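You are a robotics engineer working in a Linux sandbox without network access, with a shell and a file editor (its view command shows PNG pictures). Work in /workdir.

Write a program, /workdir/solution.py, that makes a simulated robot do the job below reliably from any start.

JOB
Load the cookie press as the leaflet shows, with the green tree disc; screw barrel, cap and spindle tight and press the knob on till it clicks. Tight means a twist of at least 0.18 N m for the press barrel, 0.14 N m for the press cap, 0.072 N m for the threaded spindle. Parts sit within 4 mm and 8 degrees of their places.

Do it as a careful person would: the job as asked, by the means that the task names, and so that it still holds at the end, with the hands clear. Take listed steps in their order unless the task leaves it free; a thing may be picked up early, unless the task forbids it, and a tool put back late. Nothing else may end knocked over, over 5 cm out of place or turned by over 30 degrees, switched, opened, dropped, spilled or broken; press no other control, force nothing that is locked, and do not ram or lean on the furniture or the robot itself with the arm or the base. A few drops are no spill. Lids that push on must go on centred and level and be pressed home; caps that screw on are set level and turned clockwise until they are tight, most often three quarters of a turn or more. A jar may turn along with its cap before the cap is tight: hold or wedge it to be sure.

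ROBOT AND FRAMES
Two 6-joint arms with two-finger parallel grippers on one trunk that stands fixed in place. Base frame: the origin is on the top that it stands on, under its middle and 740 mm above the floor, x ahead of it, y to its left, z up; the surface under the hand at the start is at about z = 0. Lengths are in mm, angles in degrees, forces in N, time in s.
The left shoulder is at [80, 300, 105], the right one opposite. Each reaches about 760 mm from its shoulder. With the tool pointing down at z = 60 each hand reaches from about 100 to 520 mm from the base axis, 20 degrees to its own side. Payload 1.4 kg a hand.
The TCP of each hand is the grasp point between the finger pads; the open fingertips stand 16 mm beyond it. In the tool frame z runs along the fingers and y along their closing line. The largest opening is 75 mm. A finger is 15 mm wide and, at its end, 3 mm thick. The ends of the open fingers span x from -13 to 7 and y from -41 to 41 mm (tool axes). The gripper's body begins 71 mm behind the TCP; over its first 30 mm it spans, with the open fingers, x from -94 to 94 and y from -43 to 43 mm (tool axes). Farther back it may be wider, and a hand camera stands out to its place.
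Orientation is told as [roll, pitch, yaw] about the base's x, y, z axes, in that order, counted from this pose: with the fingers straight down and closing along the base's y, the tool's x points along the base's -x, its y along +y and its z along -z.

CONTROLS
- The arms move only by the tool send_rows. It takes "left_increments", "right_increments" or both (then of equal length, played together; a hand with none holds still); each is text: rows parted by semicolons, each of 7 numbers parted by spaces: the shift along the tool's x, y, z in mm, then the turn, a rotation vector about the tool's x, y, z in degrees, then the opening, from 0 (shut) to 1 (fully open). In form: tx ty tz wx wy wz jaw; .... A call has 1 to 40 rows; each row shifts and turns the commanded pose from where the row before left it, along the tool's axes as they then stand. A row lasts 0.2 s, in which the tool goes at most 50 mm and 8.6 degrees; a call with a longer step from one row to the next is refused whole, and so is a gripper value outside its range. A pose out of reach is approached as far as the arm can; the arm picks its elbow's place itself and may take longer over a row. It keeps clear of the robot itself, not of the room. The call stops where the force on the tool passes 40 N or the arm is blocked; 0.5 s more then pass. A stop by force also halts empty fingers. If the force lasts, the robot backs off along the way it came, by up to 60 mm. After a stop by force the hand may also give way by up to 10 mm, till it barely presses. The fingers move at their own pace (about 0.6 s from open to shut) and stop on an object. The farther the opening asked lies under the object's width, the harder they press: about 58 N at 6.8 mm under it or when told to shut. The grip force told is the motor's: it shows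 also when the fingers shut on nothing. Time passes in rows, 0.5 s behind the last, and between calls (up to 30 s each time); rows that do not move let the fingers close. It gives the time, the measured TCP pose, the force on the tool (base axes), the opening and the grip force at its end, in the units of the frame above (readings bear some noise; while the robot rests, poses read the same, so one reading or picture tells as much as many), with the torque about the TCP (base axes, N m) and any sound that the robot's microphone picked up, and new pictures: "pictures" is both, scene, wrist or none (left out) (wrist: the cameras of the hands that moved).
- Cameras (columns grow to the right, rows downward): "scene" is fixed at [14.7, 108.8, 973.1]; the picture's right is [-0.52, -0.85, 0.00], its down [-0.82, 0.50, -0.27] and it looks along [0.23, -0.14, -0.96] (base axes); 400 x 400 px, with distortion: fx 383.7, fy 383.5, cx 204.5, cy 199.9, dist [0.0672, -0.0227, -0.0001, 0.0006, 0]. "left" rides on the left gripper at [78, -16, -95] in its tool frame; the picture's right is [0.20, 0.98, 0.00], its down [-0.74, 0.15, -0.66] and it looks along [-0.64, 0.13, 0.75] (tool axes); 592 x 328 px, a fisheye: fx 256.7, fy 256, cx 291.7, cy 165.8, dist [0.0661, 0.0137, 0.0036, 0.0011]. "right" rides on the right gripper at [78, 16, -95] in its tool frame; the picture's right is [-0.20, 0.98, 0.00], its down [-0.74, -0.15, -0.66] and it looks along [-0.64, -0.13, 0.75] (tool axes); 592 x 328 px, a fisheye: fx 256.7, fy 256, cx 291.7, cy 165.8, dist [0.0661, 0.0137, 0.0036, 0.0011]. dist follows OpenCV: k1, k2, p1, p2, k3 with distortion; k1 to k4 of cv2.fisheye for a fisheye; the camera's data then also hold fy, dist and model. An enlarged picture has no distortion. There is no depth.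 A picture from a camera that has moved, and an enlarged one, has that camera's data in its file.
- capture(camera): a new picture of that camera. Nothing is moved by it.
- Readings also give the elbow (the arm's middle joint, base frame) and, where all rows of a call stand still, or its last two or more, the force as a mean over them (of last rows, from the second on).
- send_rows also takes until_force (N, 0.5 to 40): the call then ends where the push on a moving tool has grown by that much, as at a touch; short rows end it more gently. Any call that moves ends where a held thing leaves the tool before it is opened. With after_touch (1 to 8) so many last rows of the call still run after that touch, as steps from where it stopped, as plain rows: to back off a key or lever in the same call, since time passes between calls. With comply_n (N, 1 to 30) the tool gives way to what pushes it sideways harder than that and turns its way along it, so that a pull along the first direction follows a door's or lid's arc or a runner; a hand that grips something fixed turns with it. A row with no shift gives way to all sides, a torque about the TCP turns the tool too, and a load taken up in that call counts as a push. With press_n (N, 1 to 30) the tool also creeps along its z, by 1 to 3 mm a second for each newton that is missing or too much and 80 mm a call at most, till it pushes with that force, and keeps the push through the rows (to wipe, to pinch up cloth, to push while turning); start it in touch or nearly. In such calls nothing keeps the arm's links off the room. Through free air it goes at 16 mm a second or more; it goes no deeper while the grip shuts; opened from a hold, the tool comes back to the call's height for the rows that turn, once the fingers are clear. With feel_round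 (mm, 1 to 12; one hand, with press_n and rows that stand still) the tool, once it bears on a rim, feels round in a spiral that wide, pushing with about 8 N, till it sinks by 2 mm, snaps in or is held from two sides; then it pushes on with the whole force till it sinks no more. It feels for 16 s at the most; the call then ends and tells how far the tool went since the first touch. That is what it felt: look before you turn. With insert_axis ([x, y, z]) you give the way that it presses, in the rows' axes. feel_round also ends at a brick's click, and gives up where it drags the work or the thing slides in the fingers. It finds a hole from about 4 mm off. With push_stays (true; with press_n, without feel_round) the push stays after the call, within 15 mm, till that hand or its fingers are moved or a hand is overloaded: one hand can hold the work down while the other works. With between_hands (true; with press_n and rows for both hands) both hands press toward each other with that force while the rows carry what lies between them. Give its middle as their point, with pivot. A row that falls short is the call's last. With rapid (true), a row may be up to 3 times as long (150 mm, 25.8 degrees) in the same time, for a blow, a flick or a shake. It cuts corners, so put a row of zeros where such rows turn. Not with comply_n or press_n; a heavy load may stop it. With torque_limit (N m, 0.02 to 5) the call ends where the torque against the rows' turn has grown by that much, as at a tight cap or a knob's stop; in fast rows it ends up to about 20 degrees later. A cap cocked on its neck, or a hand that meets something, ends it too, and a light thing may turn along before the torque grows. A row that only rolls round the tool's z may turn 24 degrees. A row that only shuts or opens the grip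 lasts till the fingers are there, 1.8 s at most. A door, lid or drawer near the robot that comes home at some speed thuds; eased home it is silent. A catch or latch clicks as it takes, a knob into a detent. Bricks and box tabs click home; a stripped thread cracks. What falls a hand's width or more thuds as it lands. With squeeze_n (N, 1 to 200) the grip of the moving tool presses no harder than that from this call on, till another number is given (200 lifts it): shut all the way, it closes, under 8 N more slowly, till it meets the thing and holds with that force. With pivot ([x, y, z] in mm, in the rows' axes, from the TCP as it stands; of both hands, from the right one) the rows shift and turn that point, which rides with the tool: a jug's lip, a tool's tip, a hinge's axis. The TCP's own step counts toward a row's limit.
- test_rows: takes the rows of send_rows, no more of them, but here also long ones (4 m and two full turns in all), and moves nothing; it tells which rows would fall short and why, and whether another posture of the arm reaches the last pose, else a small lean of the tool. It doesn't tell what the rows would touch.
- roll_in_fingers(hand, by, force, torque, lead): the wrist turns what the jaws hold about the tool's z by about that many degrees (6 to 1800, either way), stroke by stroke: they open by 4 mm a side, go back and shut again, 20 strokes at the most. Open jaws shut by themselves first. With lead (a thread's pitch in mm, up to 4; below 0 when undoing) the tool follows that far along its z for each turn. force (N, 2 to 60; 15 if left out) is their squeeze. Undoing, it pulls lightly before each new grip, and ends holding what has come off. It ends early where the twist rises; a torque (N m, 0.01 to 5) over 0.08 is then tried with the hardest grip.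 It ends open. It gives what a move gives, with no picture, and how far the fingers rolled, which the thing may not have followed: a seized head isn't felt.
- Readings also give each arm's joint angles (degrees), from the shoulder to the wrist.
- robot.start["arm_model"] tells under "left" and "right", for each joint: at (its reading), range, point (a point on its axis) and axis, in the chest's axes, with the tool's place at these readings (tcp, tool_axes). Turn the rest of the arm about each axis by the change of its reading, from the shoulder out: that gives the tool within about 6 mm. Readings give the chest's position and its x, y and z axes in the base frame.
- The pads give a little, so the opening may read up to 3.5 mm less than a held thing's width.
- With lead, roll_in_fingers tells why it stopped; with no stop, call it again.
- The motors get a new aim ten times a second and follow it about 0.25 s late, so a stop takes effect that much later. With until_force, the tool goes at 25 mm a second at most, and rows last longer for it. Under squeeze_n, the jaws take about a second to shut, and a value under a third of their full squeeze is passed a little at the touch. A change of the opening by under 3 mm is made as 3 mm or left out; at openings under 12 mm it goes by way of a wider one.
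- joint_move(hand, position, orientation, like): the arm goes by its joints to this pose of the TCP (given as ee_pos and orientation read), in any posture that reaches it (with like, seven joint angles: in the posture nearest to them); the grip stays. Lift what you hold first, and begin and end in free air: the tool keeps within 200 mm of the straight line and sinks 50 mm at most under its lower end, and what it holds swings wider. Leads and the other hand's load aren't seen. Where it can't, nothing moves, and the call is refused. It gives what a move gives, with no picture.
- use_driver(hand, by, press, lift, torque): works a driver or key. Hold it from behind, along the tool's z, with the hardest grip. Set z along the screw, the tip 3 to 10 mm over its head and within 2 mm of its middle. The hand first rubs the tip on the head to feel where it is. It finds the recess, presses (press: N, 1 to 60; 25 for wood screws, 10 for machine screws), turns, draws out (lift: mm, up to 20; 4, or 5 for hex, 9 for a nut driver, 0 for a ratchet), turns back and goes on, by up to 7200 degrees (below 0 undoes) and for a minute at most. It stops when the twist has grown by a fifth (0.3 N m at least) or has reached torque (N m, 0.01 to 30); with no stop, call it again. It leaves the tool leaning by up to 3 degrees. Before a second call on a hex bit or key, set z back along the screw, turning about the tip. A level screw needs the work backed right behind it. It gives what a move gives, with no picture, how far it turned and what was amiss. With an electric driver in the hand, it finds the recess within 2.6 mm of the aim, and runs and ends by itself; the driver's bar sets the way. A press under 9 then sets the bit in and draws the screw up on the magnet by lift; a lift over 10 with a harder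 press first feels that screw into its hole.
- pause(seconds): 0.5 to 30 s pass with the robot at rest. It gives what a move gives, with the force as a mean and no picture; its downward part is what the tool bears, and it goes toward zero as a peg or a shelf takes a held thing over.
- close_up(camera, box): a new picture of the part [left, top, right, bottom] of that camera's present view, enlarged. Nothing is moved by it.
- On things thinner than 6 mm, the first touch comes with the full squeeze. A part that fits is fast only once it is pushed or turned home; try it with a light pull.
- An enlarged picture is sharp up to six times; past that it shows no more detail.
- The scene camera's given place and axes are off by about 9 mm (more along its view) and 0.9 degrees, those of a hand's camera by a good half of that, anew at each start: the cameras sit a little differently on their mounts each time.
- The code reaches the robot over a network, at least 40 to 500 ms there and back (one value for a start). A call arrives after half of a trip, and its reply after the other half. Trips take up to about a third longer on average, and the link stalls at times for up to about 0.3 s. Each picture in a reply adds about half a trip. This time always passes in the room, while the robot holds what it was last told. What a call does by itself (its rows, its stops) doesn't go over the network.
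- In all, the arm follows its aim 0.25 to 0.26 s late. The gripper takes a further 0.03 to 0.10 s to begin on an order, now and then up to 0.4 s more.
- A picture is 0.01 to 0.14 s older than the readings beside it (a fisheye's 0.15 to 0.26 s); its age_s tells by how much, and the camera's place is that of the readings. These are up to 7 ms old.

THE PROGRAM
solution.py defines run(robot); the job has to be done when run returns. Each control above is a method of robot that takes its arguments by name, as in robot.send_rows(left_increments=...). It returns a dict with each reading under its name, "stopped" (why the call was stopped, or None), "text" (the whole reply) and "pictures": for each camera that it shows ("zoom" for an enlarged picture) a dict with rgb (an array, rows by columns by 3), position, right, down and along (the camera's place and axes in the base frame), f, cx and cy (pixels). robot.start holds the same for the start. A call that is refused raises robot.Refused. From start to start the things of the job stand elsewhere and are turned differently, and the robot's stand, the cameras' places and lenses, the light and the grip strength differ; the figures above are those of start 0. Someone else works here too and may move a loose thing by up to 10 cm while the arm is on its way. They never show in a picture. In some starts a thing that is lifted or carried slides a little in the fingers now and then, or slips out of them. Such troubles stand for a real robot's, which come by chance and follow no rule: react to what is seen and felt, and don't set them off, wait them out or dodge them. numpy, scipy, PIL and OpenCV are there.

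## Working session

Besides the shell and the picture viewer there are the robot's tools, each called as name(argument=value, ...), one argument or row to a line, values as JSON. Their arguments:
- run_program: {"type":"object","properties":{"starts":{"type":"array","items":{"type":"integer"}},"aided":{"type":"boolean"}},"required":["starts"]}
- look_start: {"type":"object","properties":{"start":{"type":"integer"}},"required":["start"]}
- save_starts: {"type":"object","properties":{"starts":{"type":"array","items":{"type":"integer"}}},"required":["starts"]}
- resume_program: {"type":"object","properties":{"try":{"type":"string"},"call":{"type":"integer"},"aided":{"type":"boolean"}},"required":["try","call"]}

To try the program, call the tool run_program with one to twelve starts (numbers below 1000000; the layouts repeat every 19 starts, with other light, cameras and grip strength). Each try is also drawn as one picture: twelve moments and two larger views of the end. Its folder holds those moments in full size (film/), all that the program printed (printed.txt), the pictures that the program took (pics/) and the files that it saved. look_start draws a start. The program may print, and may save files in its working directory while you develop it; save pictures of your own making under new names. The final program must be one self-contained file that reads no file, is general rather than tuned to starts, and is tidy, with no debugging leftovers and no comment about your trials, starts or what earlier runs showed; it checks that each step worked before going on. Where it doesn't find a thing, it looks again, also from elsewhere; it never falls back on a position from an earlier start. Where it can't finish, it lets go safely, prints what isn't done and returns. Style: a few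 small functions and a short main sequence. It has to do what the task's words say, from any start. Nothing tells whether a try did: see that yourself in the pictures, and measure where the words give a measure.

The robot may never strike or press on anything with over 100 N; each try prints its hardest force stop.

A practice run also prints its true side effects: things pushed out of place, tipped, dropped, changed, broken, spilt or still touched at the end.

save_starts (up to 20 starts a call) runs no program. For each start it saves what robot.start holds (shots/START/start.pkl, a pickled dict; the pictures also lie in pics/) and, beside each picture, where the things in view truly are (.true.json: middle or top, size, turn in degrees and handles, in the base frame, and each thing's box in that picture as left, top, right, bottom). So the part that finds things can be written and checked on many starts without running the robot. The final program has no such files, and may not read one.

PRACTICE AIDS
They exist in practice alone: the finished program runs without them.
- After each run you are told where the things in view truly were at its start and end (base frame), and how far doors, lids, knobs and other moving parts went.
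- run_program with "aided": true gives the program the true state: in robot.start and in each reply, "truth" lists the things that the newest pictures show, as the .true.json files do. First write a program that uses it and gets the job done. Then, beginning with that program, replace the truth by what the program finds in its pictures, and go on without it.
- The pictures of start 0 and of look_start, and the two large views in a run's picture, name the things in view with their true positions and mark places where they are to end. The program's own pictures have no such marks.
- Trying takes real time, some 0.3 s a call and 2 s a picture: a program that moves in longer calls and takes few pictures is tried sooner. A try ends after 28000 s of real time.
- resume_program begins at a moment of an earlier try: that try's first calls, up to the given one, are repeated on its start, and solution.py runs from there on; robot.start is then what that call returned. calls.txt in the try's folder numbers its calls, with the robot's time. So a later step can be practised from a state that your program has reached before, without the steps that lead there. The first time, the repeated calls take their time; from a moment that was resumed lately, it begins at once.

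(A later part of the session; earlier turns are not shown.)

```bash
cd /workdir && ls && wc -l src/*.py && cat src/p_hands.py
```

```text
__pycache__
ba.py
build.sh
cal
core.py
dev.py
dry.py
dry2.py
dry3.py
e1.py
e2.py
ed.py
errfit.py
errfit2.py
fake.py
harness.py
kin.py
lg.sh
lg2.sh
mont.py
off.py
pics
ref
runs
shots
solution.py
src
start0
t_abs.py
t_ax.py
t_bar.py
t_bar2.py
t_bar3.py
t_bar4.py
t_base.py
t_body.py
t_body2.py
t_both.py
t_cal.py
t_calib.py
t_chart.py
t_cmp.py
t_col.py
t_dbg.py
t_desc.py
t_design.py
t_dir.py
t_dith.py
t_err.py
t_find.py
t_find2.py
t_hand.py
t_ins.py
t_lay.py
t_lead.py
t_lk.py
t_look.py
t_ly.py
t_ly2.py
t_match.py
t_meet.py
t_mt.py
t_park.py
t_plain.py
t_plan.py
t_plan2.py
t_plan3.py
t_prof.py
t_ref.py
t_resurvey.py
t_rim.py
t_rim2.py
t_rim3.py
t_rz.py
t_seen.py
t_self.py
t_show.py
t_sp.py
t_span.py
t_st.py
t_stiff.py
t_sv.py
t_tip.py
t_tips.py
t_v2.py
t_v3.py
t_view.py
tmp
variants.py
variants2.py
vis.py
wrap_dev.py
  149 src/a_geom.py
  221 src/a_parts.py
   85 src/b_cam.py
   93 src/c_calib.py
  245 src/d_arm.py
  104 src/e_fit.py
  187 src/f_find.py
   90 src/m_survey.py
  156 src/n_look.py
  411 src/p_hands.py
  106 src/q_screw.py
   72 src/z_main.py
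 1919 total
# ---------------------------------------------------------------- taking

# The height on the part that meets this spot of the tool, the tool's pitches against the part's
# axis (the best first), and the squeeze in N.
Grip = namedtuple("Grip", "height spot pitches squeeze", defaults=[200])
GRIPS = {
    "disc": Grip(1.2, (2, 0, 12), (12, 20, 4, 28, -8), 25),
    "barrel": Grip(72, (-2, 0, 2), (55, 63, 45, -55, -65, -45, 70)),
    "dough": Grip(70, (0, 0, 8), (20, 28, 12, 36, 45, 55, 65, -55, 75, -65), 1),
    "piston": Grip(19.5, (2, 0, 12.5), (12, 20, 28, 4, -8, -20)),
    "cap": Grip(8, (1, 0, 10), (12, 20, 28, 4, -8, -20)),
    "spindle": Grip(89, (-1, 0, 4), (30, 25, 36, 45)),
    "knob": Grip(9, (1, 0, 10), (28, 22, 35, -28, -36, -45)),
}
# A part that lies badly for these is first gripped otherwise, and laid aside or passed to the other hand.
CROSSWISE, FROM_BELOW = (80, -80, 65, -65, 95, -95, 55, -55, 110, -110), (165, 152, -170, 140, -155, 125, -140)
FIRST_GRIPS = {
    "barrel": GRIPS["barrel"]._replace(pitches=CROSSWISE),
    "dough": GRIPS["dough"]._replace(pitches=CROSSWISE),
    "piston": Grip(6.5, (1, 0, 10), FROM_BELOW + CROSSWISE),
    "cap": Grip(7, (1, 0, 10), FROM_BELOW + CROSSWISE),
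    "spindle": Grip(54, (1, 0, 10), (100, -100, 115, -115, 85, -85, 130, -130)),
    "knob": Grip(9, (1, 0, 10), FROM_BELOW + CROSSWISE),
}
LAID_ASIDE, PASSED, EITHER_WAY_UP = ("barrel", "dough"), ("piston", "cap", "spindle", "knob"), ("disc", "dough")
SWINGS = (0, 20, -20, 40, -40, 60, -60)     # how far a load may have swung between the fingers
STANDOFF = 48       # how far behind a grip the hand stops to look

Stance = namedtuple("Stance", "score arm tool")     # the tool's pose in the part's frame


def holding(grip, pitch):
    """The frame of a part in that of the tool which grips it."""
    return pose(grip.spot) @ np.linalg.inv(pose(grip.height * UP, facing(0, pitch)))


def opened(part, grip, spare):
    """The opening that leaves so much to spare where a part is gripped."""
    return min(part.girth(grip.height) + spare, OPEN)


def ground(part):
    return min(outline([part])[:, 2].min(), BOARD + 5)


def lowest(part):
    """How low in the press the hand takes a part's foot, roughly."""
    return max(PLACES[part.name].rest, PLACES[part.name].rim + 12 - GRIPS[part.name].height)


def room_at_press(arm, part, hold, width):
    """For each yaw, how well the arm can stand over the press and put a part in."""
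    table = arm.table
    low, high = (arm.ease(spun(table.seat(level), YAWS) @ np.linalg.inv(hold), width, [part, *table.press], 0)
                 for level in (lowest(part), PLACES[part.name].rim + 20))
    return np.minimum(low, high + 2)


def stance(arms, part, grip):
    """The best arm and pose to take a part with and, unless the grip is only a first one, to put it in."""
    final, turns = grip is GRIPS[part.name], spun(np.eye(4), YAWS)
    best = Stance(-min(arms[0].table.failures, 6), None, None)
    width = opened(part, grip, 9)
    if part.name in EITHER_WAY_UP or (part.name == "barrel" and not final):
        turns = np.r_[turns, turns @ part.end_for_end]
    near_first = sorted(arms, key=lambda arm: -arm.side * part.middle[1])
    for (rank, pitch), arm in itertools.product(enumerate(grip.pitches), near_first):
        hold = holding(grip, pitch)
        tools = part.frame @ turns @ np.linalg.inv(hold)
        tools = tools[tools[:, 2, 2] < -0.3]
        if len(tools) and best.score < 15 - 0.5 * rank:
            score = np.minimum(arm.ease(tools, width, [part], ground(part)),
                               arm.ease(backed(tools, STANDOFF), opened(part, grip, 25), [], ground(part)) + 3)
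            worth = min(score.max(), 16) - 0.5 * rank
            if worth > best.score and final:
                worth = min(worth, room_at_press(arm, part, hold, width).max() - 0.5 * rank)
            if worth > best.score:
                tool = tools[np.argmax(score - effort(arm, tools))]
                best = Stance(worth, arm, np.linalg.inv(part.frame) @ tool)
    return best


def approach(arms, part, grip):
    """Brings a hand right behind its grip on a part, and finds the part exactly from there."""
    for leeway in (1, 1, 4):
        if part.name in PASSED:
            grip = (GRIPS if part.axis[2] > 0.7 else FIRST_GRIPS)[part.name]
        _, arm, tool = stance(arms, part, grip)
        if arm is None:
            raise Missing(part.name, "leaves no room to grip it as it lies")
        foot, axis, arm.opening = part.at(0), part.axis, opened(part, grip, 25)
        go(arm, backed(part.frame @ tool, STANDOFF))
        find_exactly(arm, part)
        if norm(part.at(0) - foot) < 9 * leeway and angle(part.axis, axis) < 6 * leeway:
            return arm, grip, part.frame @ tool
    raise Missing(part.name)


def measure_load(arm, views, swings=SWINGS):
    """Finds how the load sits in the fingers, between which it may have slid or swung."""
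    part, start, pivot = arm.load, arm.load.frame, arm.tool @ pose(arm.grip.spot)
    for swung in swings:
        part.frame = swing(pivot[:3, 3], swung * pivot[:3, 1]) @ start
        if sight([part], views, (2, 0.5, 2), (0.7, 3, 0.7), pivot, arm.table.around(part)):
            arm.hold = np.linalg.inv(arm.tool) @ part.frame
            return True
    part.frame = start
    return False


def shut_on(arm, part, grip):
    """Shuts the fingers on a part. The soft dough is only touched, and anew where that came out too light."""
    opening, width = arm.opening, opened(part, grip, 0)
    arm.jaws(0, 6, squeeze_n=grip.squeeze)
    for again in range(1, 10):
        if part.name == "dough" and arm.width > width - 4.3:
            arm.jaws(opening - again % 5)
            arm.jaws(0, 6)
    if not min(0.7 * width, width - 5) < arm.width < width + 4:
        raise Missing(part.name)


def take(arms, part, grip):
    """Grips a part and lifts it. Tells which arm has it."""
    arm, grip, tool = approach(arms, part, grip)
    width = opened(part, grip, 0)
    rooms = [arm.ease(tool, width + spare, [part], ground(part)) for spare in (9, 16)]
    arm.opening = width + (16 if rooms[1] > min(rooms[0], 10) - 1 else 9)
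    tips = carry(tool, finger_corners(arm.opening)[:, 0].reshape(-1, 3))[:, 2].min()
    tool = lifted(tool, max(ground(part) + min(grip.height - 2.7, 2) - tips, 0))
    arm.glide(backed(tool, 28), 10)
    arm.settle(1.2)
    arm.glide(tool, 7)
    if tips > ground(part):
        arm.settle(1.2)
    shut_on(arm, part, grip)
    if part.name in EITHER_WAY_UP and part.axis @ tool[:3, 2] > 0:
        part.reverse()
    part.dent = max(1 - arm.width / width, 0) * arm.tool[:3, 1] @ part.frame[:3, :3] * (part.name == "dough")
    arm.pick(part, grip, part.frame)
    arm.glide(lifted(arm.aim, 80 if part.name == "dough" else 50))      # held so lightly, it may swing down
    measure_load(arm, [arm.zoom(outline([part]), 20)])
    return arm


def let_go(arm, opening):
    arm.unload()
    arm.jaws(opening, 3)
    if arm.width < arm.opening - 5:     # the fingers have met something, and would drag it along
        arm.jaws(arm.width - 3, 3)
        arm.glide(lifted(arm.aim, 25), 5)
        arm.jaws(opening, 3)
    arm.retreat()


def set_down(arm, tool):
    """Lowers the load at a pose of the tool till it bears on the table, and lets go."""
    arm.travel(lifted(tool, 45))
    arm.glide(lifted(tool, 12))
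    arm.settle(1.5)
    for height in range(9, -13, -3):
        arm.glide(lifted(tool, height))
        if arm.tool[2, 3] > arm.aim[2, 3] + 2.5:
            break
    let_go(arm, arm.width + 12)


def lay_aside(arm):
    """Lays a long part on the bare table, turned such that it can be gripped well."""
    part, table, pitches = arm.load, arm.table, np.arange(-70, 71)
    pitch = pitches[np.abs((facing(0, pitches) @ arm.hold[:3, 2])[:, 2]).argmin()]
    bearing, reach, side = grid(np.arange(-70, 71, 5), (260, 300, 340, 380), np.arange(-90, 91, 30))
    spots = arm.links.points[0] * [1, 1, 0] + reach[:, None] * (turn(bearing[:, None] * UP) @ X)
    tools = pose(spots + part.radius * UP, facing(bearing + side, pitch)) @ pose(-carry(arm.hold, part.height / 2 * UP))
    off_boards = norm(spots[:, None] - [stand.at(0) for stand in table.stands]).min(-1) - BOARD_SPAN
    score = np.minimum(arm.ease(tools, OPEN, [], 0), 13) + np.minimum(table.gap(spots, [part]), 70) / 5
    score += np.minimum(off_boards, 0) / 5 - norm(spots - table.press[0].middle) / 100

    def worth(k):
        part.frame = tools[k] @ arm.hold
        return score[k] + min(stance([arm, arm.other], part, GRIPS[part.name]).score, 12)
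    arm.load = None
    best = max((np.argmax(score - 99 * (side != way)) for way in np.unique(side)), key=worth)
    arm.load = part
    set_down(arm, tools[best])


def meeting(giver, grip):
    """Where a load is best passed on: the giver's pose, and the other hand's pose in the load's frame."""
    part, taker, count, random = giver.load, giver.other, 4000, np.random.default_rng(giver.table.failures)
    axes = turn(random.normal(0, 25, (count, 3))) @ turn(-90 * taker.side * X)
    frames = pose(random.uniform((220, -100, 220), (380, 100, 380), (count, 3)), axes)
    frames, tools = (spun(frame, random.uniform(0, 360, count)) for frame in (frames, np.eye(4)))
    tools = tools @ np.linalg.inv(holding(grip, random.choice(grip.pitches[:3], count)))
    gives, takes = frames @ np.linalg.inv(giver.hold), frames @ tools
    (postures, rooms), reach = giver.joints(gives), taker.joints(takes)[1]
    rooms = np.minimum(rooms, giver.clearance(postures, giver.width))

    def worth(k):
        taker.shun = np.r_[giver.bulk(postures[k]), giver.hand(postures[k], giver.width + 12)]
        ways = np.array([takes[k], backed(takes[k], STANDOFF)])
        return min(rooms[k], *taker.ease(ways, opened(part, grip, 16), [part], 0), 25) - frames[k, 2, 3] / 40
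    best = max(np.argsort(-np.minimum(rooms, reach))[:80], key=worth)
    return gives[best], tools[best]


def pass_on(giver):
    """Hands the load to the other hand, which comes from its top. Tells that hand's arm."""
    part, taker, grip = giver.load, giver.other, GRIPS[giver.load.name]
    give, tool = meeting(giver, grip)
    go(giver, give)
    taker.shun, taker.opening = giver.bulk(giver.q), opened(part, grip, 25)
    taker.travel(backed(part.frame @ tool, STANDOFF))
    find_near(part, taker.zoom(outline([part]), 30), 3, 2, [], FAINTLY)
    taker.opening = opened(part, grip, 16)
    for back in (28, 0):
        taker.glide(backed(part.frame @ tool, back), 7)
        taker.settle(1.2)
    shut_on(taker, part, grip)
    taker.pick(part, grip, pose([*giver.source[:2, 3], 4]))
    giver.shun = taker.bulk(taker.q)
    let_go(giver, giver.width + 12)
    park([giver])
    taker.shun = giver.bulk(giver.q)
    measure_load(taker, [taker.zoom(outline([part]), 20)])
    return taker


def fetch(arms, table, part):
    """Gets a part into a hand such that it can go in foot first. Tells which arm has it."""
    arm, grip = next((arm for arm in arms if arm.load), None), GRIPS[part.name]
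    if arm is None:
        if part.name == "barrel" and not at_press(table, part):
            tell_ends(arms, part)
        awkward = part.name in LAID_ASIDE and part.axis[2] < 0.7 and stance(arms, part, grip).score < 6
        arm = take(arms, part, FIRST_GRIPS[part.name] if awkward else grip)
    if arm.grip is grip:
        return arm
    if part.name in PASSED:
        return pass_on(arm)
    lay_aside(arm)
    return take(arms, part, grip)


# ---------------------------------------------------------------- putting in

def longest_run(free):
    """The highest yaw and the span of the longest run of free yaws."""
    labels = ndimage.label(np.tile(free, 2))[0]
    run = np.flatnonzero(labels == np.bincount(labels, labels > 0).argmax()) if free.any() else np.zeros(1)
    span = min(6 * np.ptp(run), 150)
    return YAWS[0] + 6 * run.mean() + span / 2, span


def over(arm, height, yaw):
    """The tool's pose that holds its load on the press's axis."""
    return spun(arm.table.seat(height), yaw) @ np.linalg.inv(arm.hold)


class Watcher:
    """The free hand, while its camera looks at the press from the side of the hand that loads it."""

    def __init__(self, holder):
        self.holder, self.arm, self.table, self.part = holder, holder.other, holder.table, holder.load
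        self.rim = PLACES[self.part.name].rim
        self.drift = np.eye(4)      # how the two arms disagree
        self.steady = False         # whether the last look showed the press

    def __enter__(self):
        self.arm.shun = self.holder.bulk(self.holder.q, astray(self.table, self.part, lowest(self.part))[1])
        options = vantages([self.arm], [self.part, *self.table.press], self.scene(), UP, 60)
        best = max(options[:150], key=self.worth)
        if self.worth(best) > -15:
            self.arm.travel(best.tool)
        return self

    def __exit__(self, *_):
        park([self.arm])

    def worth(self, vantage):
        """A vantage should be free to get to, and look past the holder, best along its fingers' closing line."""
        arm, holder, share = self.arm, self.holder, np.linspace(0.1, 1, 10)[:, None]
        way = arm.clearance(arm.goal + share * (arm.joints(vantage.tool)[0] - arm.goal), arm.span).min()
        spot = self.table.press[0].at(self.rim)
        line = (vantage.tool @ arm.mount)[:3, 3] - spot
        balls = np.array([ball for ball in hand_balls(holder.width, holder.side) if ball[3] > 13])
        free = (cdist(spot + share * line, carry(holder.tool, balls[:, :3])) - balls[:, 3]).min()
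        sideways = abs(unit(line[:2]) @ unit(holder.tool[:2, 1]))
        return vantage.score + 3 * min(way - 10, 0) + min(free - 30, 0) / 2 + 12 * (sideways - 1)

    def scene(self):
        points = outline([self.part, *self.table.press])
        return points[(np.abs(points[:, 2] - self.rim + 30) < 100) | (self.part.name == "barrel")]

    def align(self, parts, views, anchors, shift, tilt):
        """Moves the watcher's picture, and parts of the press with it, till it shows anchors as the holder has them."""
        table, side = self.table, views[-1]
        start, spot = side.frame, table.press[0].at(self.rim)
        seen = sight(parts, views, shift, tilt, pose(spot), [self.part, *table.press], anchors=anchors)
        self.drift = side.frame @ np.linalg.inv(start) @ self.drift
        side.place(self.drift)
        table.stack(table.press[0].at(self.rim), self.rim)
        return seen

    def look(self):
        """Finds the load in the fingers and the press as it stands to the load. Tells whether each shows."""
        table, part, ring, shell = self.table, self.part, self.table.press[0], self.table.shell(None)
        views = [self.holder.zoom(np.r_[outline([part]), ring.circle(32, self.rim)])]
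        if not self.arm.parked:
            if not self.steady:
                find_press(table, views, self.rim, part)
                measure_load(self.holder, views, SWINGS[:1])
            self.drift = pose(ring.at(self.rim) - carry(np.linalg.inv(self.drift), ring.at(self.rim)))
            side = self.arm.zoom(carry(np.linalg.inv(self.drift), self.scene()), 20)
            side.other = self.holder
            side.place(self.drift)
            if self.align([], [side], shell, 3, self.rim / 300):
                views.append(side)
                self.align(shell, views, [part], 1.2 if self.steady else 2.5, 0)
        held = measure_load(self.holder, views)
        both = held and len(views) > 1
        self.steady = (both and self.align(shell, views, [part], 0.8, 0)) or find_press(table, views, self.rim, part)
        return held, self.steady


def deepest(arm, yaw, opening):
    """How low the load can be held before it rests or the fingers near the press."""
    place = PLACES[arm.load.name]
    levels = np.arange(place.rim + 12, place.rest - 2.5, -0.5)
    balls = np.concatenate([hand_balls(width, arm.side) for width in np.linspace(arm.width, opening, 5)])
    gaps = arm.table.gap(carry(over(arm, levels, yaw), balls[:, :3]), [arm.load]) - balls[:, 3]
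    return levels[max(np.cumprod(gaps.min(-1) > 2.8).sum() - 1, 0)]


def line_up(arm, watcher, yaw, level):
    """Brings the load's foot to a level on the press's axis. It comes from above, so that it goes on straight."""
    bias = np.zeros(3)
    for tolerance in (-1, 0.7, 0.7, 0.9, 1.1, 1.3, np.inf):
        held, steady = watcher.look()
        if not (held and steady):
            held, steady = watcher.look()
        if not steady:
            raise Missing("press")
        if not held:
            raise Trouble(f"the {arm.load.name} doesn't show in the fingers")
        aside, above, lean = astray(arm.table, arm.load, level)
        if lean > 10:
            raise Trouble(f"the {arm.load.name} has swung in the fingers")
        if max(aside, abs(above) / 3, lean / 2.5) < tolerance:
            return
        arm.glide(pose(bias) @ over(arm, level + 4, yaw), 5)
        arm.settle(0)
        arm.glide(lifted(arm.aim, -4), 2)
        bias += 0.6 * np.clip(arm.table.seat(level)[:3, 3] - arm.load.at(0), -3, 3)


def insert(arm, watcher, yaw, opening):
    """Lowers the load into the press as far as the fingers can go with it."""
    part, place = arm.load, PLACES[arm.load.name]
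    for _ in range(4):
        line_up(arm, watcher, yaw, max(place.rim + place.hover, deepest(arm, yaw, opening)))
        depth, above_rim, start = deepest(arm, yaw, opening), arm.aim, astray(arm.table, part, 0)[1]
        if depth > place.rim:
            return
        for level in sorted({max(depth, place.rim - 12), depth}, reverse=True):
            arm.glide(lifted(above_rim, level - start), 2 if level > place.rim - 20 else 8)
            watcher.look()
            aside, above, lean = astray(arm.table, part, max(level, place.rest))
            if aside > place.aside or above > place.above or lean > 10:
                break
        else:
            return
        arm.glide(above_rim, 4)
        if all(watcher.look()) and astray(arm.table, part, place.rim)[1] < -1:      # a thread has caught after all
            arm.glide(lifted(above_rim, depth - start), 2)
            return
    raise Trouble(f"the {part.name} doesn't go in")


def press_home(arm):
    """Pushes the load down ever harder till it has clicked."""
    for push in range(8, 34, 4):
        arm.move(rest=2, push=push)
        if arm.clicked:
            break
    arm.move(rest=3, push=np.linspace(push, 0, 5)[1:])
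    if not arm.clicked:
        raise Trouble(f"the {arm.load.name} doesn't click")


def put_in(arm):
    part, place = arm.load, PLACES[arm.load.name]
    opening = opened(part, arm.grip, 4 if part.name == "piston" else 12)
    room = room_at_press(arm, part, arm.hold, opening)
    yaw, span = YAWS[np.argmax(room - chance(arm.table, len(room)))], 0
    if part.name == "spindle":
        yaw, span = longest_run(room > min(8, room.max() - 3))
    go(arm, over(arm, place.rim + 22, yaw))
    arm.clicked = False
    with Watcher(arm) as watcher:
        insert(arm, watcher, yaw, opening)
    if part.name == "knob":
        press_home(arm)
    arm.unload()
    part.turned = 0.0
    arm.table.add(part, place.rest)
    if part.name == "spindle":      # it stands by itself only once its thread has caught
        stroke(arm, part, arm.hold, yaw, span, 6)
    let_go(arm, opening)
```

```bash
cd /workdir && cat src/z_main.py && cat harness.py && cat dry3.py
```

```text
# ---------------------------------------------------------------- the job

def withdraw(arm):
    """Gets a hand clear after a step went wrong. It keeps what it holds."""
    if arm.parked:
        return
    try:
        arm.move(rest=5)
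        if arm.load:
            arm.glide(lifted(arm.aim, np.clip(PLACES[arm.load.name].rim + 20 - arm.load.at(0)[2], 0, 70)))
        elif arm.opening < OPEN or arm.clearance(arm.q, OPEN) < 10:
            let_go(arm, arm.width + 12)
    except Trouble as trouble:
        print(f"while withdrawing: {trouble}")


def give_up(arm):
    """Puts back what the hand holds, or else aside, and gets the hand clear."""
    try:
        if arm.load:
            tools = spun(arm.source, YAWS) @ np.linalg.inv(arm.hold)
            room = arm.ease(tools, arm.width + 12, arm.table.stands, 0) - effort(arm, tools)
            if arm.load.name in LAID_ASIDE and room.max() < 0:
                lay_aside(arm)
            else:
                set_down(arm, tools[room.argmax()])
        park([arm])
    except Trouble as trouble:
        print(f"while clearing the {arm.name} hand: {trouble}")


def assemble(arms, table, part):
    """Puts a part in its place in the press, and tries again where that goes wrong."""
    missing, doubts = None, 0
    for table.failures in range(12):
        try:
            if missing:
                search(arms, table, missing)
            if part not in table.press:
                put_in(fetch(arms, table, part))
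            inspect(arms, table, part)
            if part.name in THREADS:
                screw(arms, table, part)
            return
        except Trouble as trouble:
            print(f"{part.name}: {trouble}")
            missing = getattr(trouble, "name", None)
            if missing == part.name and at_press(table, part) and doubts < 2:       # it may be in all the same
                missing, doubts = None, doubts + 1
                table.add(part, PLACES[part.name].rest)
            for arm in arms:
                withdraw(arm)
                arm.fumbles += missing is None
                if arm.load and arm.fumbles > 2:        # a fresh grip may do better
                    give_up(arm)
                    missing = part.name
    raise Trouble(f"gave up on the {part.name}")


def run(robot):
    table, steps = Table(), list(PLACES)
    arms = [Arm(robot, name, table) for name in ("left", "right")]
    try:
        first_survey(arms, table)
        while steps:
            assemble(arms, table, table.parts[steps[0]])
            steps.pop(0)
        print("The press is loaded, tight and has its knob on.")
    except Exception as trouble:        # whatever it was, the hands have to get clear
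        print(f"Stopped: {trouble}. Not done: {', '.join(steps)}.")
    for arm in arms:
        give_up(arm)
"""dev wrapper round core.run: logs steps, fits and truth"""
from off import *
import builtins
def pack(v):
    d={k:x for k,x in v.__dict__.items() if k not in ('tones','arm','other','rgb','fingers')}
    d['jpg']=cv2.imencode('.jpg',v.rgb,[1,95,cv2.IMWRITE_JPEG_SAMPLING_FACTOR,cv2.IMWRITE_JPEG_SAMPLING_FACTOR_444])[1]; d['mask']=cv2.imencode('.png',v.fingers.astype(np.uint8))[1]; return d
def unpack(f):
    vs,before,shift,tilt,pivot,others,more,caller,T,after=pickle.load(open(f,'rb')); views=[]
    for d in vs:
        v=View.__new__(View); v.__dict__.update(d); v.rgb=cv2.imdecode(d['jpg'],1); v.fingers=cv2.imdecode(d['mask'],0)>0; views.append(v)
    parts=[Part(n,frame=f) for n,f,_ in before]
    for p,b in zip(parts,before): p.dent=b[2]
    return types.SimpleNamespace(parts=parts,views=views,shift=shift,tilt=tilt,pivot=pivot,others=[Part(n,frame=f) for n,f in others],more=more,caller=caller,T=T,after=after)
LIMIT=[99]
class Enough(BaseException): pass
def install(robot,pics=True):
    st=types.SimpleNamespace(bad=0,n=0,table=None,arms=None)
    def T(n):
        t=robot.truth
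        if n not in t or 'ring' not in t: return ''
        r=np.array(t['ring']['centre'],float); c=np.array(t[n]['centre'],float)
        return f"| T {c-r*[1,1,0] if norm((c-r)[:2])<30 and n!='ring' else c} t{t[n]['tilt']:.0f} y{t[n]['yaw']:.0f}"
    plain=core.sight; pm=core.match; last=[]
    def match(*a):
        m=pm(*a); last.append(round(float(m),2)); return m
    core.match=match
    def sight(parts,views,shift,tilt,pivot,others,*more,anchors=()):
        moving=parts; parts=parts or anchors; eye0=views[-1].eye; p=parts[0]; c0=p.middle; a0=p.axis; last.clear(); before=[(b.name,b.frame,b.dent) for b in parts]; ok=plain(moving,views,shift,tilt,pivot,others,*more,anchors=anchors); st.n+=1; name=f'f{robot.n:03d}_{st.n:03d}_{p.name}'
        if pics: pickle.dump(([pack(v) for v in views],before,shift,tilt,pivot,[(b.name,b.frame) for b in others if b.name.split()[-1] in SECTIONS and b not in parts],more,sys._getframe(1).f_code.co_name,robot.truth,p.frame),open(name+'.pkl','wb'))
        if pics: cv2.imwrite(name+'.jpg',np.hstack([draw(v,[*moving,*anchors],others=others) for v in views]),[1,85])
        log('  fit',name,sys._getframe(1).f_code.co_name,'' if ok else 'FAILED',last,'at',np.round(p.at(0),1),'moved',np.round(p.middle-c0 if moving else views[-1].eye-eye0,1),'tilt',round(angle(p.axis,UP),1),'by',round(angle(p.axis,a0),1),T(p.name)); return ok
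    core.sight=sight
    def wrap(name,before=None,after=None):
        f=getattr(core,name)
        def g(*a,**k):
            if before: log('>>',name,robot.n,before(*a,**k))
            r=f(*a,**k)
            if after: log('<<',name,after(r,*a,**k))
            return r
        setattr(core,name,g)
    pitch=lambda h:round(np.degrees(np.arctan2(-h[0,2],-h[2,2])))
    wrap('stance',None,lambda r,arms,p,g:f'{r.arm.name} score {r.score:.1f} pitch {pitch(np.linalg.inv(r.tool))} aside {g is not GRIPS[p.name]}' if r.arm else f'none score 0 pitch - aside {g is not GRIPS[p.name]}')
    wrap('best_turner',None,lambda r,arms,p,g:f'{r[0].name} pitch {pitch(r[1])} span {core.free_turn(r[0],p,r[1])[1]}')
    wrap('vantages',None,lambda r,*a:f'{r[0].arm.name} score {r[0].score:.1f}')
    enter=core.Watcher.__enter__
    def wenter(w):
        enter(w); line=(w.arm.aim@w.arm.mount)[:3,3]-w.table.press[0].at(w.rim)
        log('<< watcher',w.arm.name,'NONE' if w.arm.parked else f'dist {norm(line):.0f} slant {angle(line,UP):.0f} ease {float(w.arm.ease(w.arm.aim,OPEN)):.0f} side {90-abs(90-angle(line*[1,1,0],w.holder.tool[:3,1]*[1,1,0])):.0f}'); return w
    core.Watcher.__enter__=wenter
    wrap('rim_edge',None,lambda r,p,v,rad,h:f'{rad} {r:.2f}')
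    wrap('tell_ends',None,lambda r,a,p:f'axis {np.round(p.axis,2)} {T(p.name)}')
    wrap('lay_aside',lambda a:a.load.name)
    wrap('withdraw',lambda a:a.name)
    wrap('pass_on',lambda a:a.name,lambda r,a:f'{r.name} w {r.width} {T(r.load.name)}'); wrap('meeting',None,lambda r,a,g:f'{np.round(r[0][:3,3])} z {r[0][:3,2]} pitch {pitch(np.linalg.inv(r[1]))} room {a.joints(r[0])[1]:.0f}')
    wrap('take',None,lambda r,a,p,g:f'{r.name} w {r.width} {T(p.name)}')
    wrap('colour_shows',None,lambda r,*a:r)
    wrap('astray',None,lambda r,tb,p,h:f'{np.round(r,1)} {T(p.name)}')
    wrap('stroke',None,lambda r,arm,p,h,s,sp,f:f'{s-r:.0f} deg {np.array(p.twists[-6:])} base {np.median(p.twists[:15]):.2f} {T("ring")} {T(p.name)}')
    wrap('search',lambda a,t,n:n)
    wrap('put_in',lambda a:a.load.name+' '+a.name)
    def chart(r,tb,views,*a):
        pickle.dump(([freeze(v) for v in views],robot.start,tb),open(f'survey{robot.n}.pkl','wb'))
        return ' '.join(f'{n} {np.round(p.middle)} t{angle(p.axis,UP):.0f}' for n,p in tb.parts.items())
    wrap('chart',None,chart); wrap('find',None,lambda r,t,p,*a:f'{p.name} {r:.2f}')
    def begin(arms,tb,part):
        if pics: mark(robot,arms,tb,'at_'+part.name)
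        return part.name.upper()+f' cpu {time.process_time():.0f}'
    wrap('assemble',begin,lambda r,a,t,p:T(p.name))
    look=core.Watcher.look
    def wlook(w):
        r=look(w); a=w.part.at(0)-w.table.seat(0)[:3,3]; log('<< look',r,'est',np.round(a,1),'drift',np.round(carry(w.drift,w.part.at(0))-w.part.at(0),1),T(w.part.name)); return r
    core.Watcher.look=wlook
    def pr(*a):
        builtins.print(*a); log('!!',*a)
        if str(a[0]).startswith('Stopped'): log(traceback.format_exc())
        if not str(a[0]).startswith('The '): st.bad+=1
        if st.bad>=LIMIT[0]: raise Enough()
    core.print=pr
def mark(robot,arms,tb,name):
    keep=[(a.robot,a.reply) for a in arms]
    for a in arms: a.robot=None; a.reply=None
    pickle.dump((arms,tb,robot.n,robot.truth),open(f'{name}.pkl','wb'))
    for a,k in zip(arms,keep): a.robot,a.reply=k
def dev_run(robot):
    robot=Spy(robot); install(robot)
    try: core.run(robot)
    except Enough: pass
    except Exception: log(traceback.format_exc()); print(traceback.format_exc()[-900:])
    log('END',robot.n,robot.clock,f'cpu {time.process_time():.0f}')
def dev_resume(robot,path,step,last='knob'):
    robot=Spy(robot); arms,tb,robot.n,robot.truth=pickle.load(open(f'/workdir/runs/{path}/at_{step}.pkl','rb')); install(robot)
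    for a in arms: a.robot=robot
    try:
        for n in list(PLACES)[list(PLACES).index(step):list(PLACES).index(last)+1]: core.assemble(arms,tb,tb.parts[n])
        park(arms)
    except Exception: log(traceback.format_exc()); print(traceback.format_exc()[-900:])

def dev_drops(robot,plan):
    """whole job, but the fingers are opened once per planned part: 0 right after the lift, else a share of the way to the press"""
    robot=Spy(robot); install(robot); pi=core.put_in
    def put_in(arm):
        part=arm.load; how=plan.pop(part.name,None)
        if how is not None:
            if how:
                room=room_at_press(arm,part,arm.hold,opened(part,arm.grip,12)); park([arm.other]); way=arm.route(over(arm,PLACES[part.name].rim+22,YAWS[np.argmax(room)]))
                arm.move(way[:max(1,int(how*len(way)))])
            log('** DROP',part.name,np.round(part.middle))
            robot.send_rows(**{arm.name+'_increments':';'.join(['0 0 0 0 0 0 %.2f'%min(1,(arm.width+25)/75)]*6)})
            arm.move(rest=8)
        return pi(arm)
    core.put_in=put_in
    try: core.run(robot)
    except Enough: pass
    except Exception: log(traceback.format_exc()); print(traceback.format_exc()[-900:])
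    log('END',robot.n,robot.clock,f'cpu {time.process_time():.0f}')

def upset(arms,tb,part):
    """turns a part over (or lays the spindle down) where it stands"""
    n=part.name; arm=core.take(arms,part,GRIPS[n]); src=arm.source
    if n=='spindle':
        spot=min(([x,y,0] for x in range(200,420,20) for y in range(-400,400,20)),key=lambda s:-min(tb.gap(np.array([s],float)+[0,0,10],[part])[0],65)+abs(s[1]+380)/50+abs(s[0]-300)/50)
        tools=spun(pose(np.add(spot,[0,0,6]),turn(15*X)),YAWS)@np.linalg.inv(arm.hold); t=tools[arm.ease(tools,OPEN,[],0).argmax()]
        core.go(arm,lifted(t,30)); arm.glide(t); core.let_go(arm,60); park([arm]); return
    keep=GRIPS[n]; GRIPS[n]=FIRST_GRIPS[n]
    try: arm=core.pass_on(arm)
    finally: GRIPS[n]=keep
    z=carry(src,np.zeros(3))[2]; arm.source=pose([*src[:2,3],min(z,9)])@part.end_for_end
    core.give_up(arm); part.frame=src
def dev_flips(robot,names,whole=False):
    robot=Spy(robot); install(robot); asm=core.assemble
    def assemble(arms,tb,part):
        if part.name in names:
            try: upset(arms,tb,part)
            except Trouble as t: log('** UPSET FAILED',t); [core.withdraw(a) for a in arms]; [core.give_up(a) for a in arms]
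            log('** UPSET',part.name); core.search(arms,tb,part.name); mark(robot,arms,tb,'up_'+part.name)
            if not whole:
                try:
                    arm=core.fetch(arms,tb,part); log('** GOT',part.name)
                    if part.name=='spindle': arm.source=pose(tb.stands[1].at(0)+8*UP)
                    core.give_up(arm)
                except Trouble as t: log('** FETCH FAILED',t); [core.withdraw(a) for a in arms]; [core.give_up(a) for a in arms]
        if whole: asm(arms,tb,part)
    core.assemble=assemble
    try: core.run(robot)
    except Enough: pass
    except Exception: log(traceback.format_exc()); print(traceback.format_exc()[-900:])
    log('END',robot.n,robot.clock,f'cpu {time.process_time():.0f}')
import sys,re
s=open('/workdir/dry.py').read()
s=s[:s.index('now=[None]')]
exec(s)
so=core.shut_on
def shut_on(arm,p,g): f.width=p.girth(g.height)-1; so(arm,p,g)
core.shut_on=shut_on
def find(table,part,views,votes,e):
    part.frame=det.parts[part.name].frame
    if part.name==cur[0]:
        part.frame=part.frame@part.end_for_end if part.name!='spindle' else standing(np.array([300,-380,6.]),unit(np.array([1,0.3,0.07])))
    return 1
cur=[None]; core.find=find; se=core.search
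def search(a,t,n): cur[0]=n; se(a,t,n)
core.search=search; core.match=lambda p,*a:0.5+0.2*((p[0].axis[2]<0)==(p[0].name==cur[0]))
ins=harness.install; harness.install=lambda r:ins(r,False); harness.mark=lambda *a:None
harness.dev_flips(f,PASSED)
```

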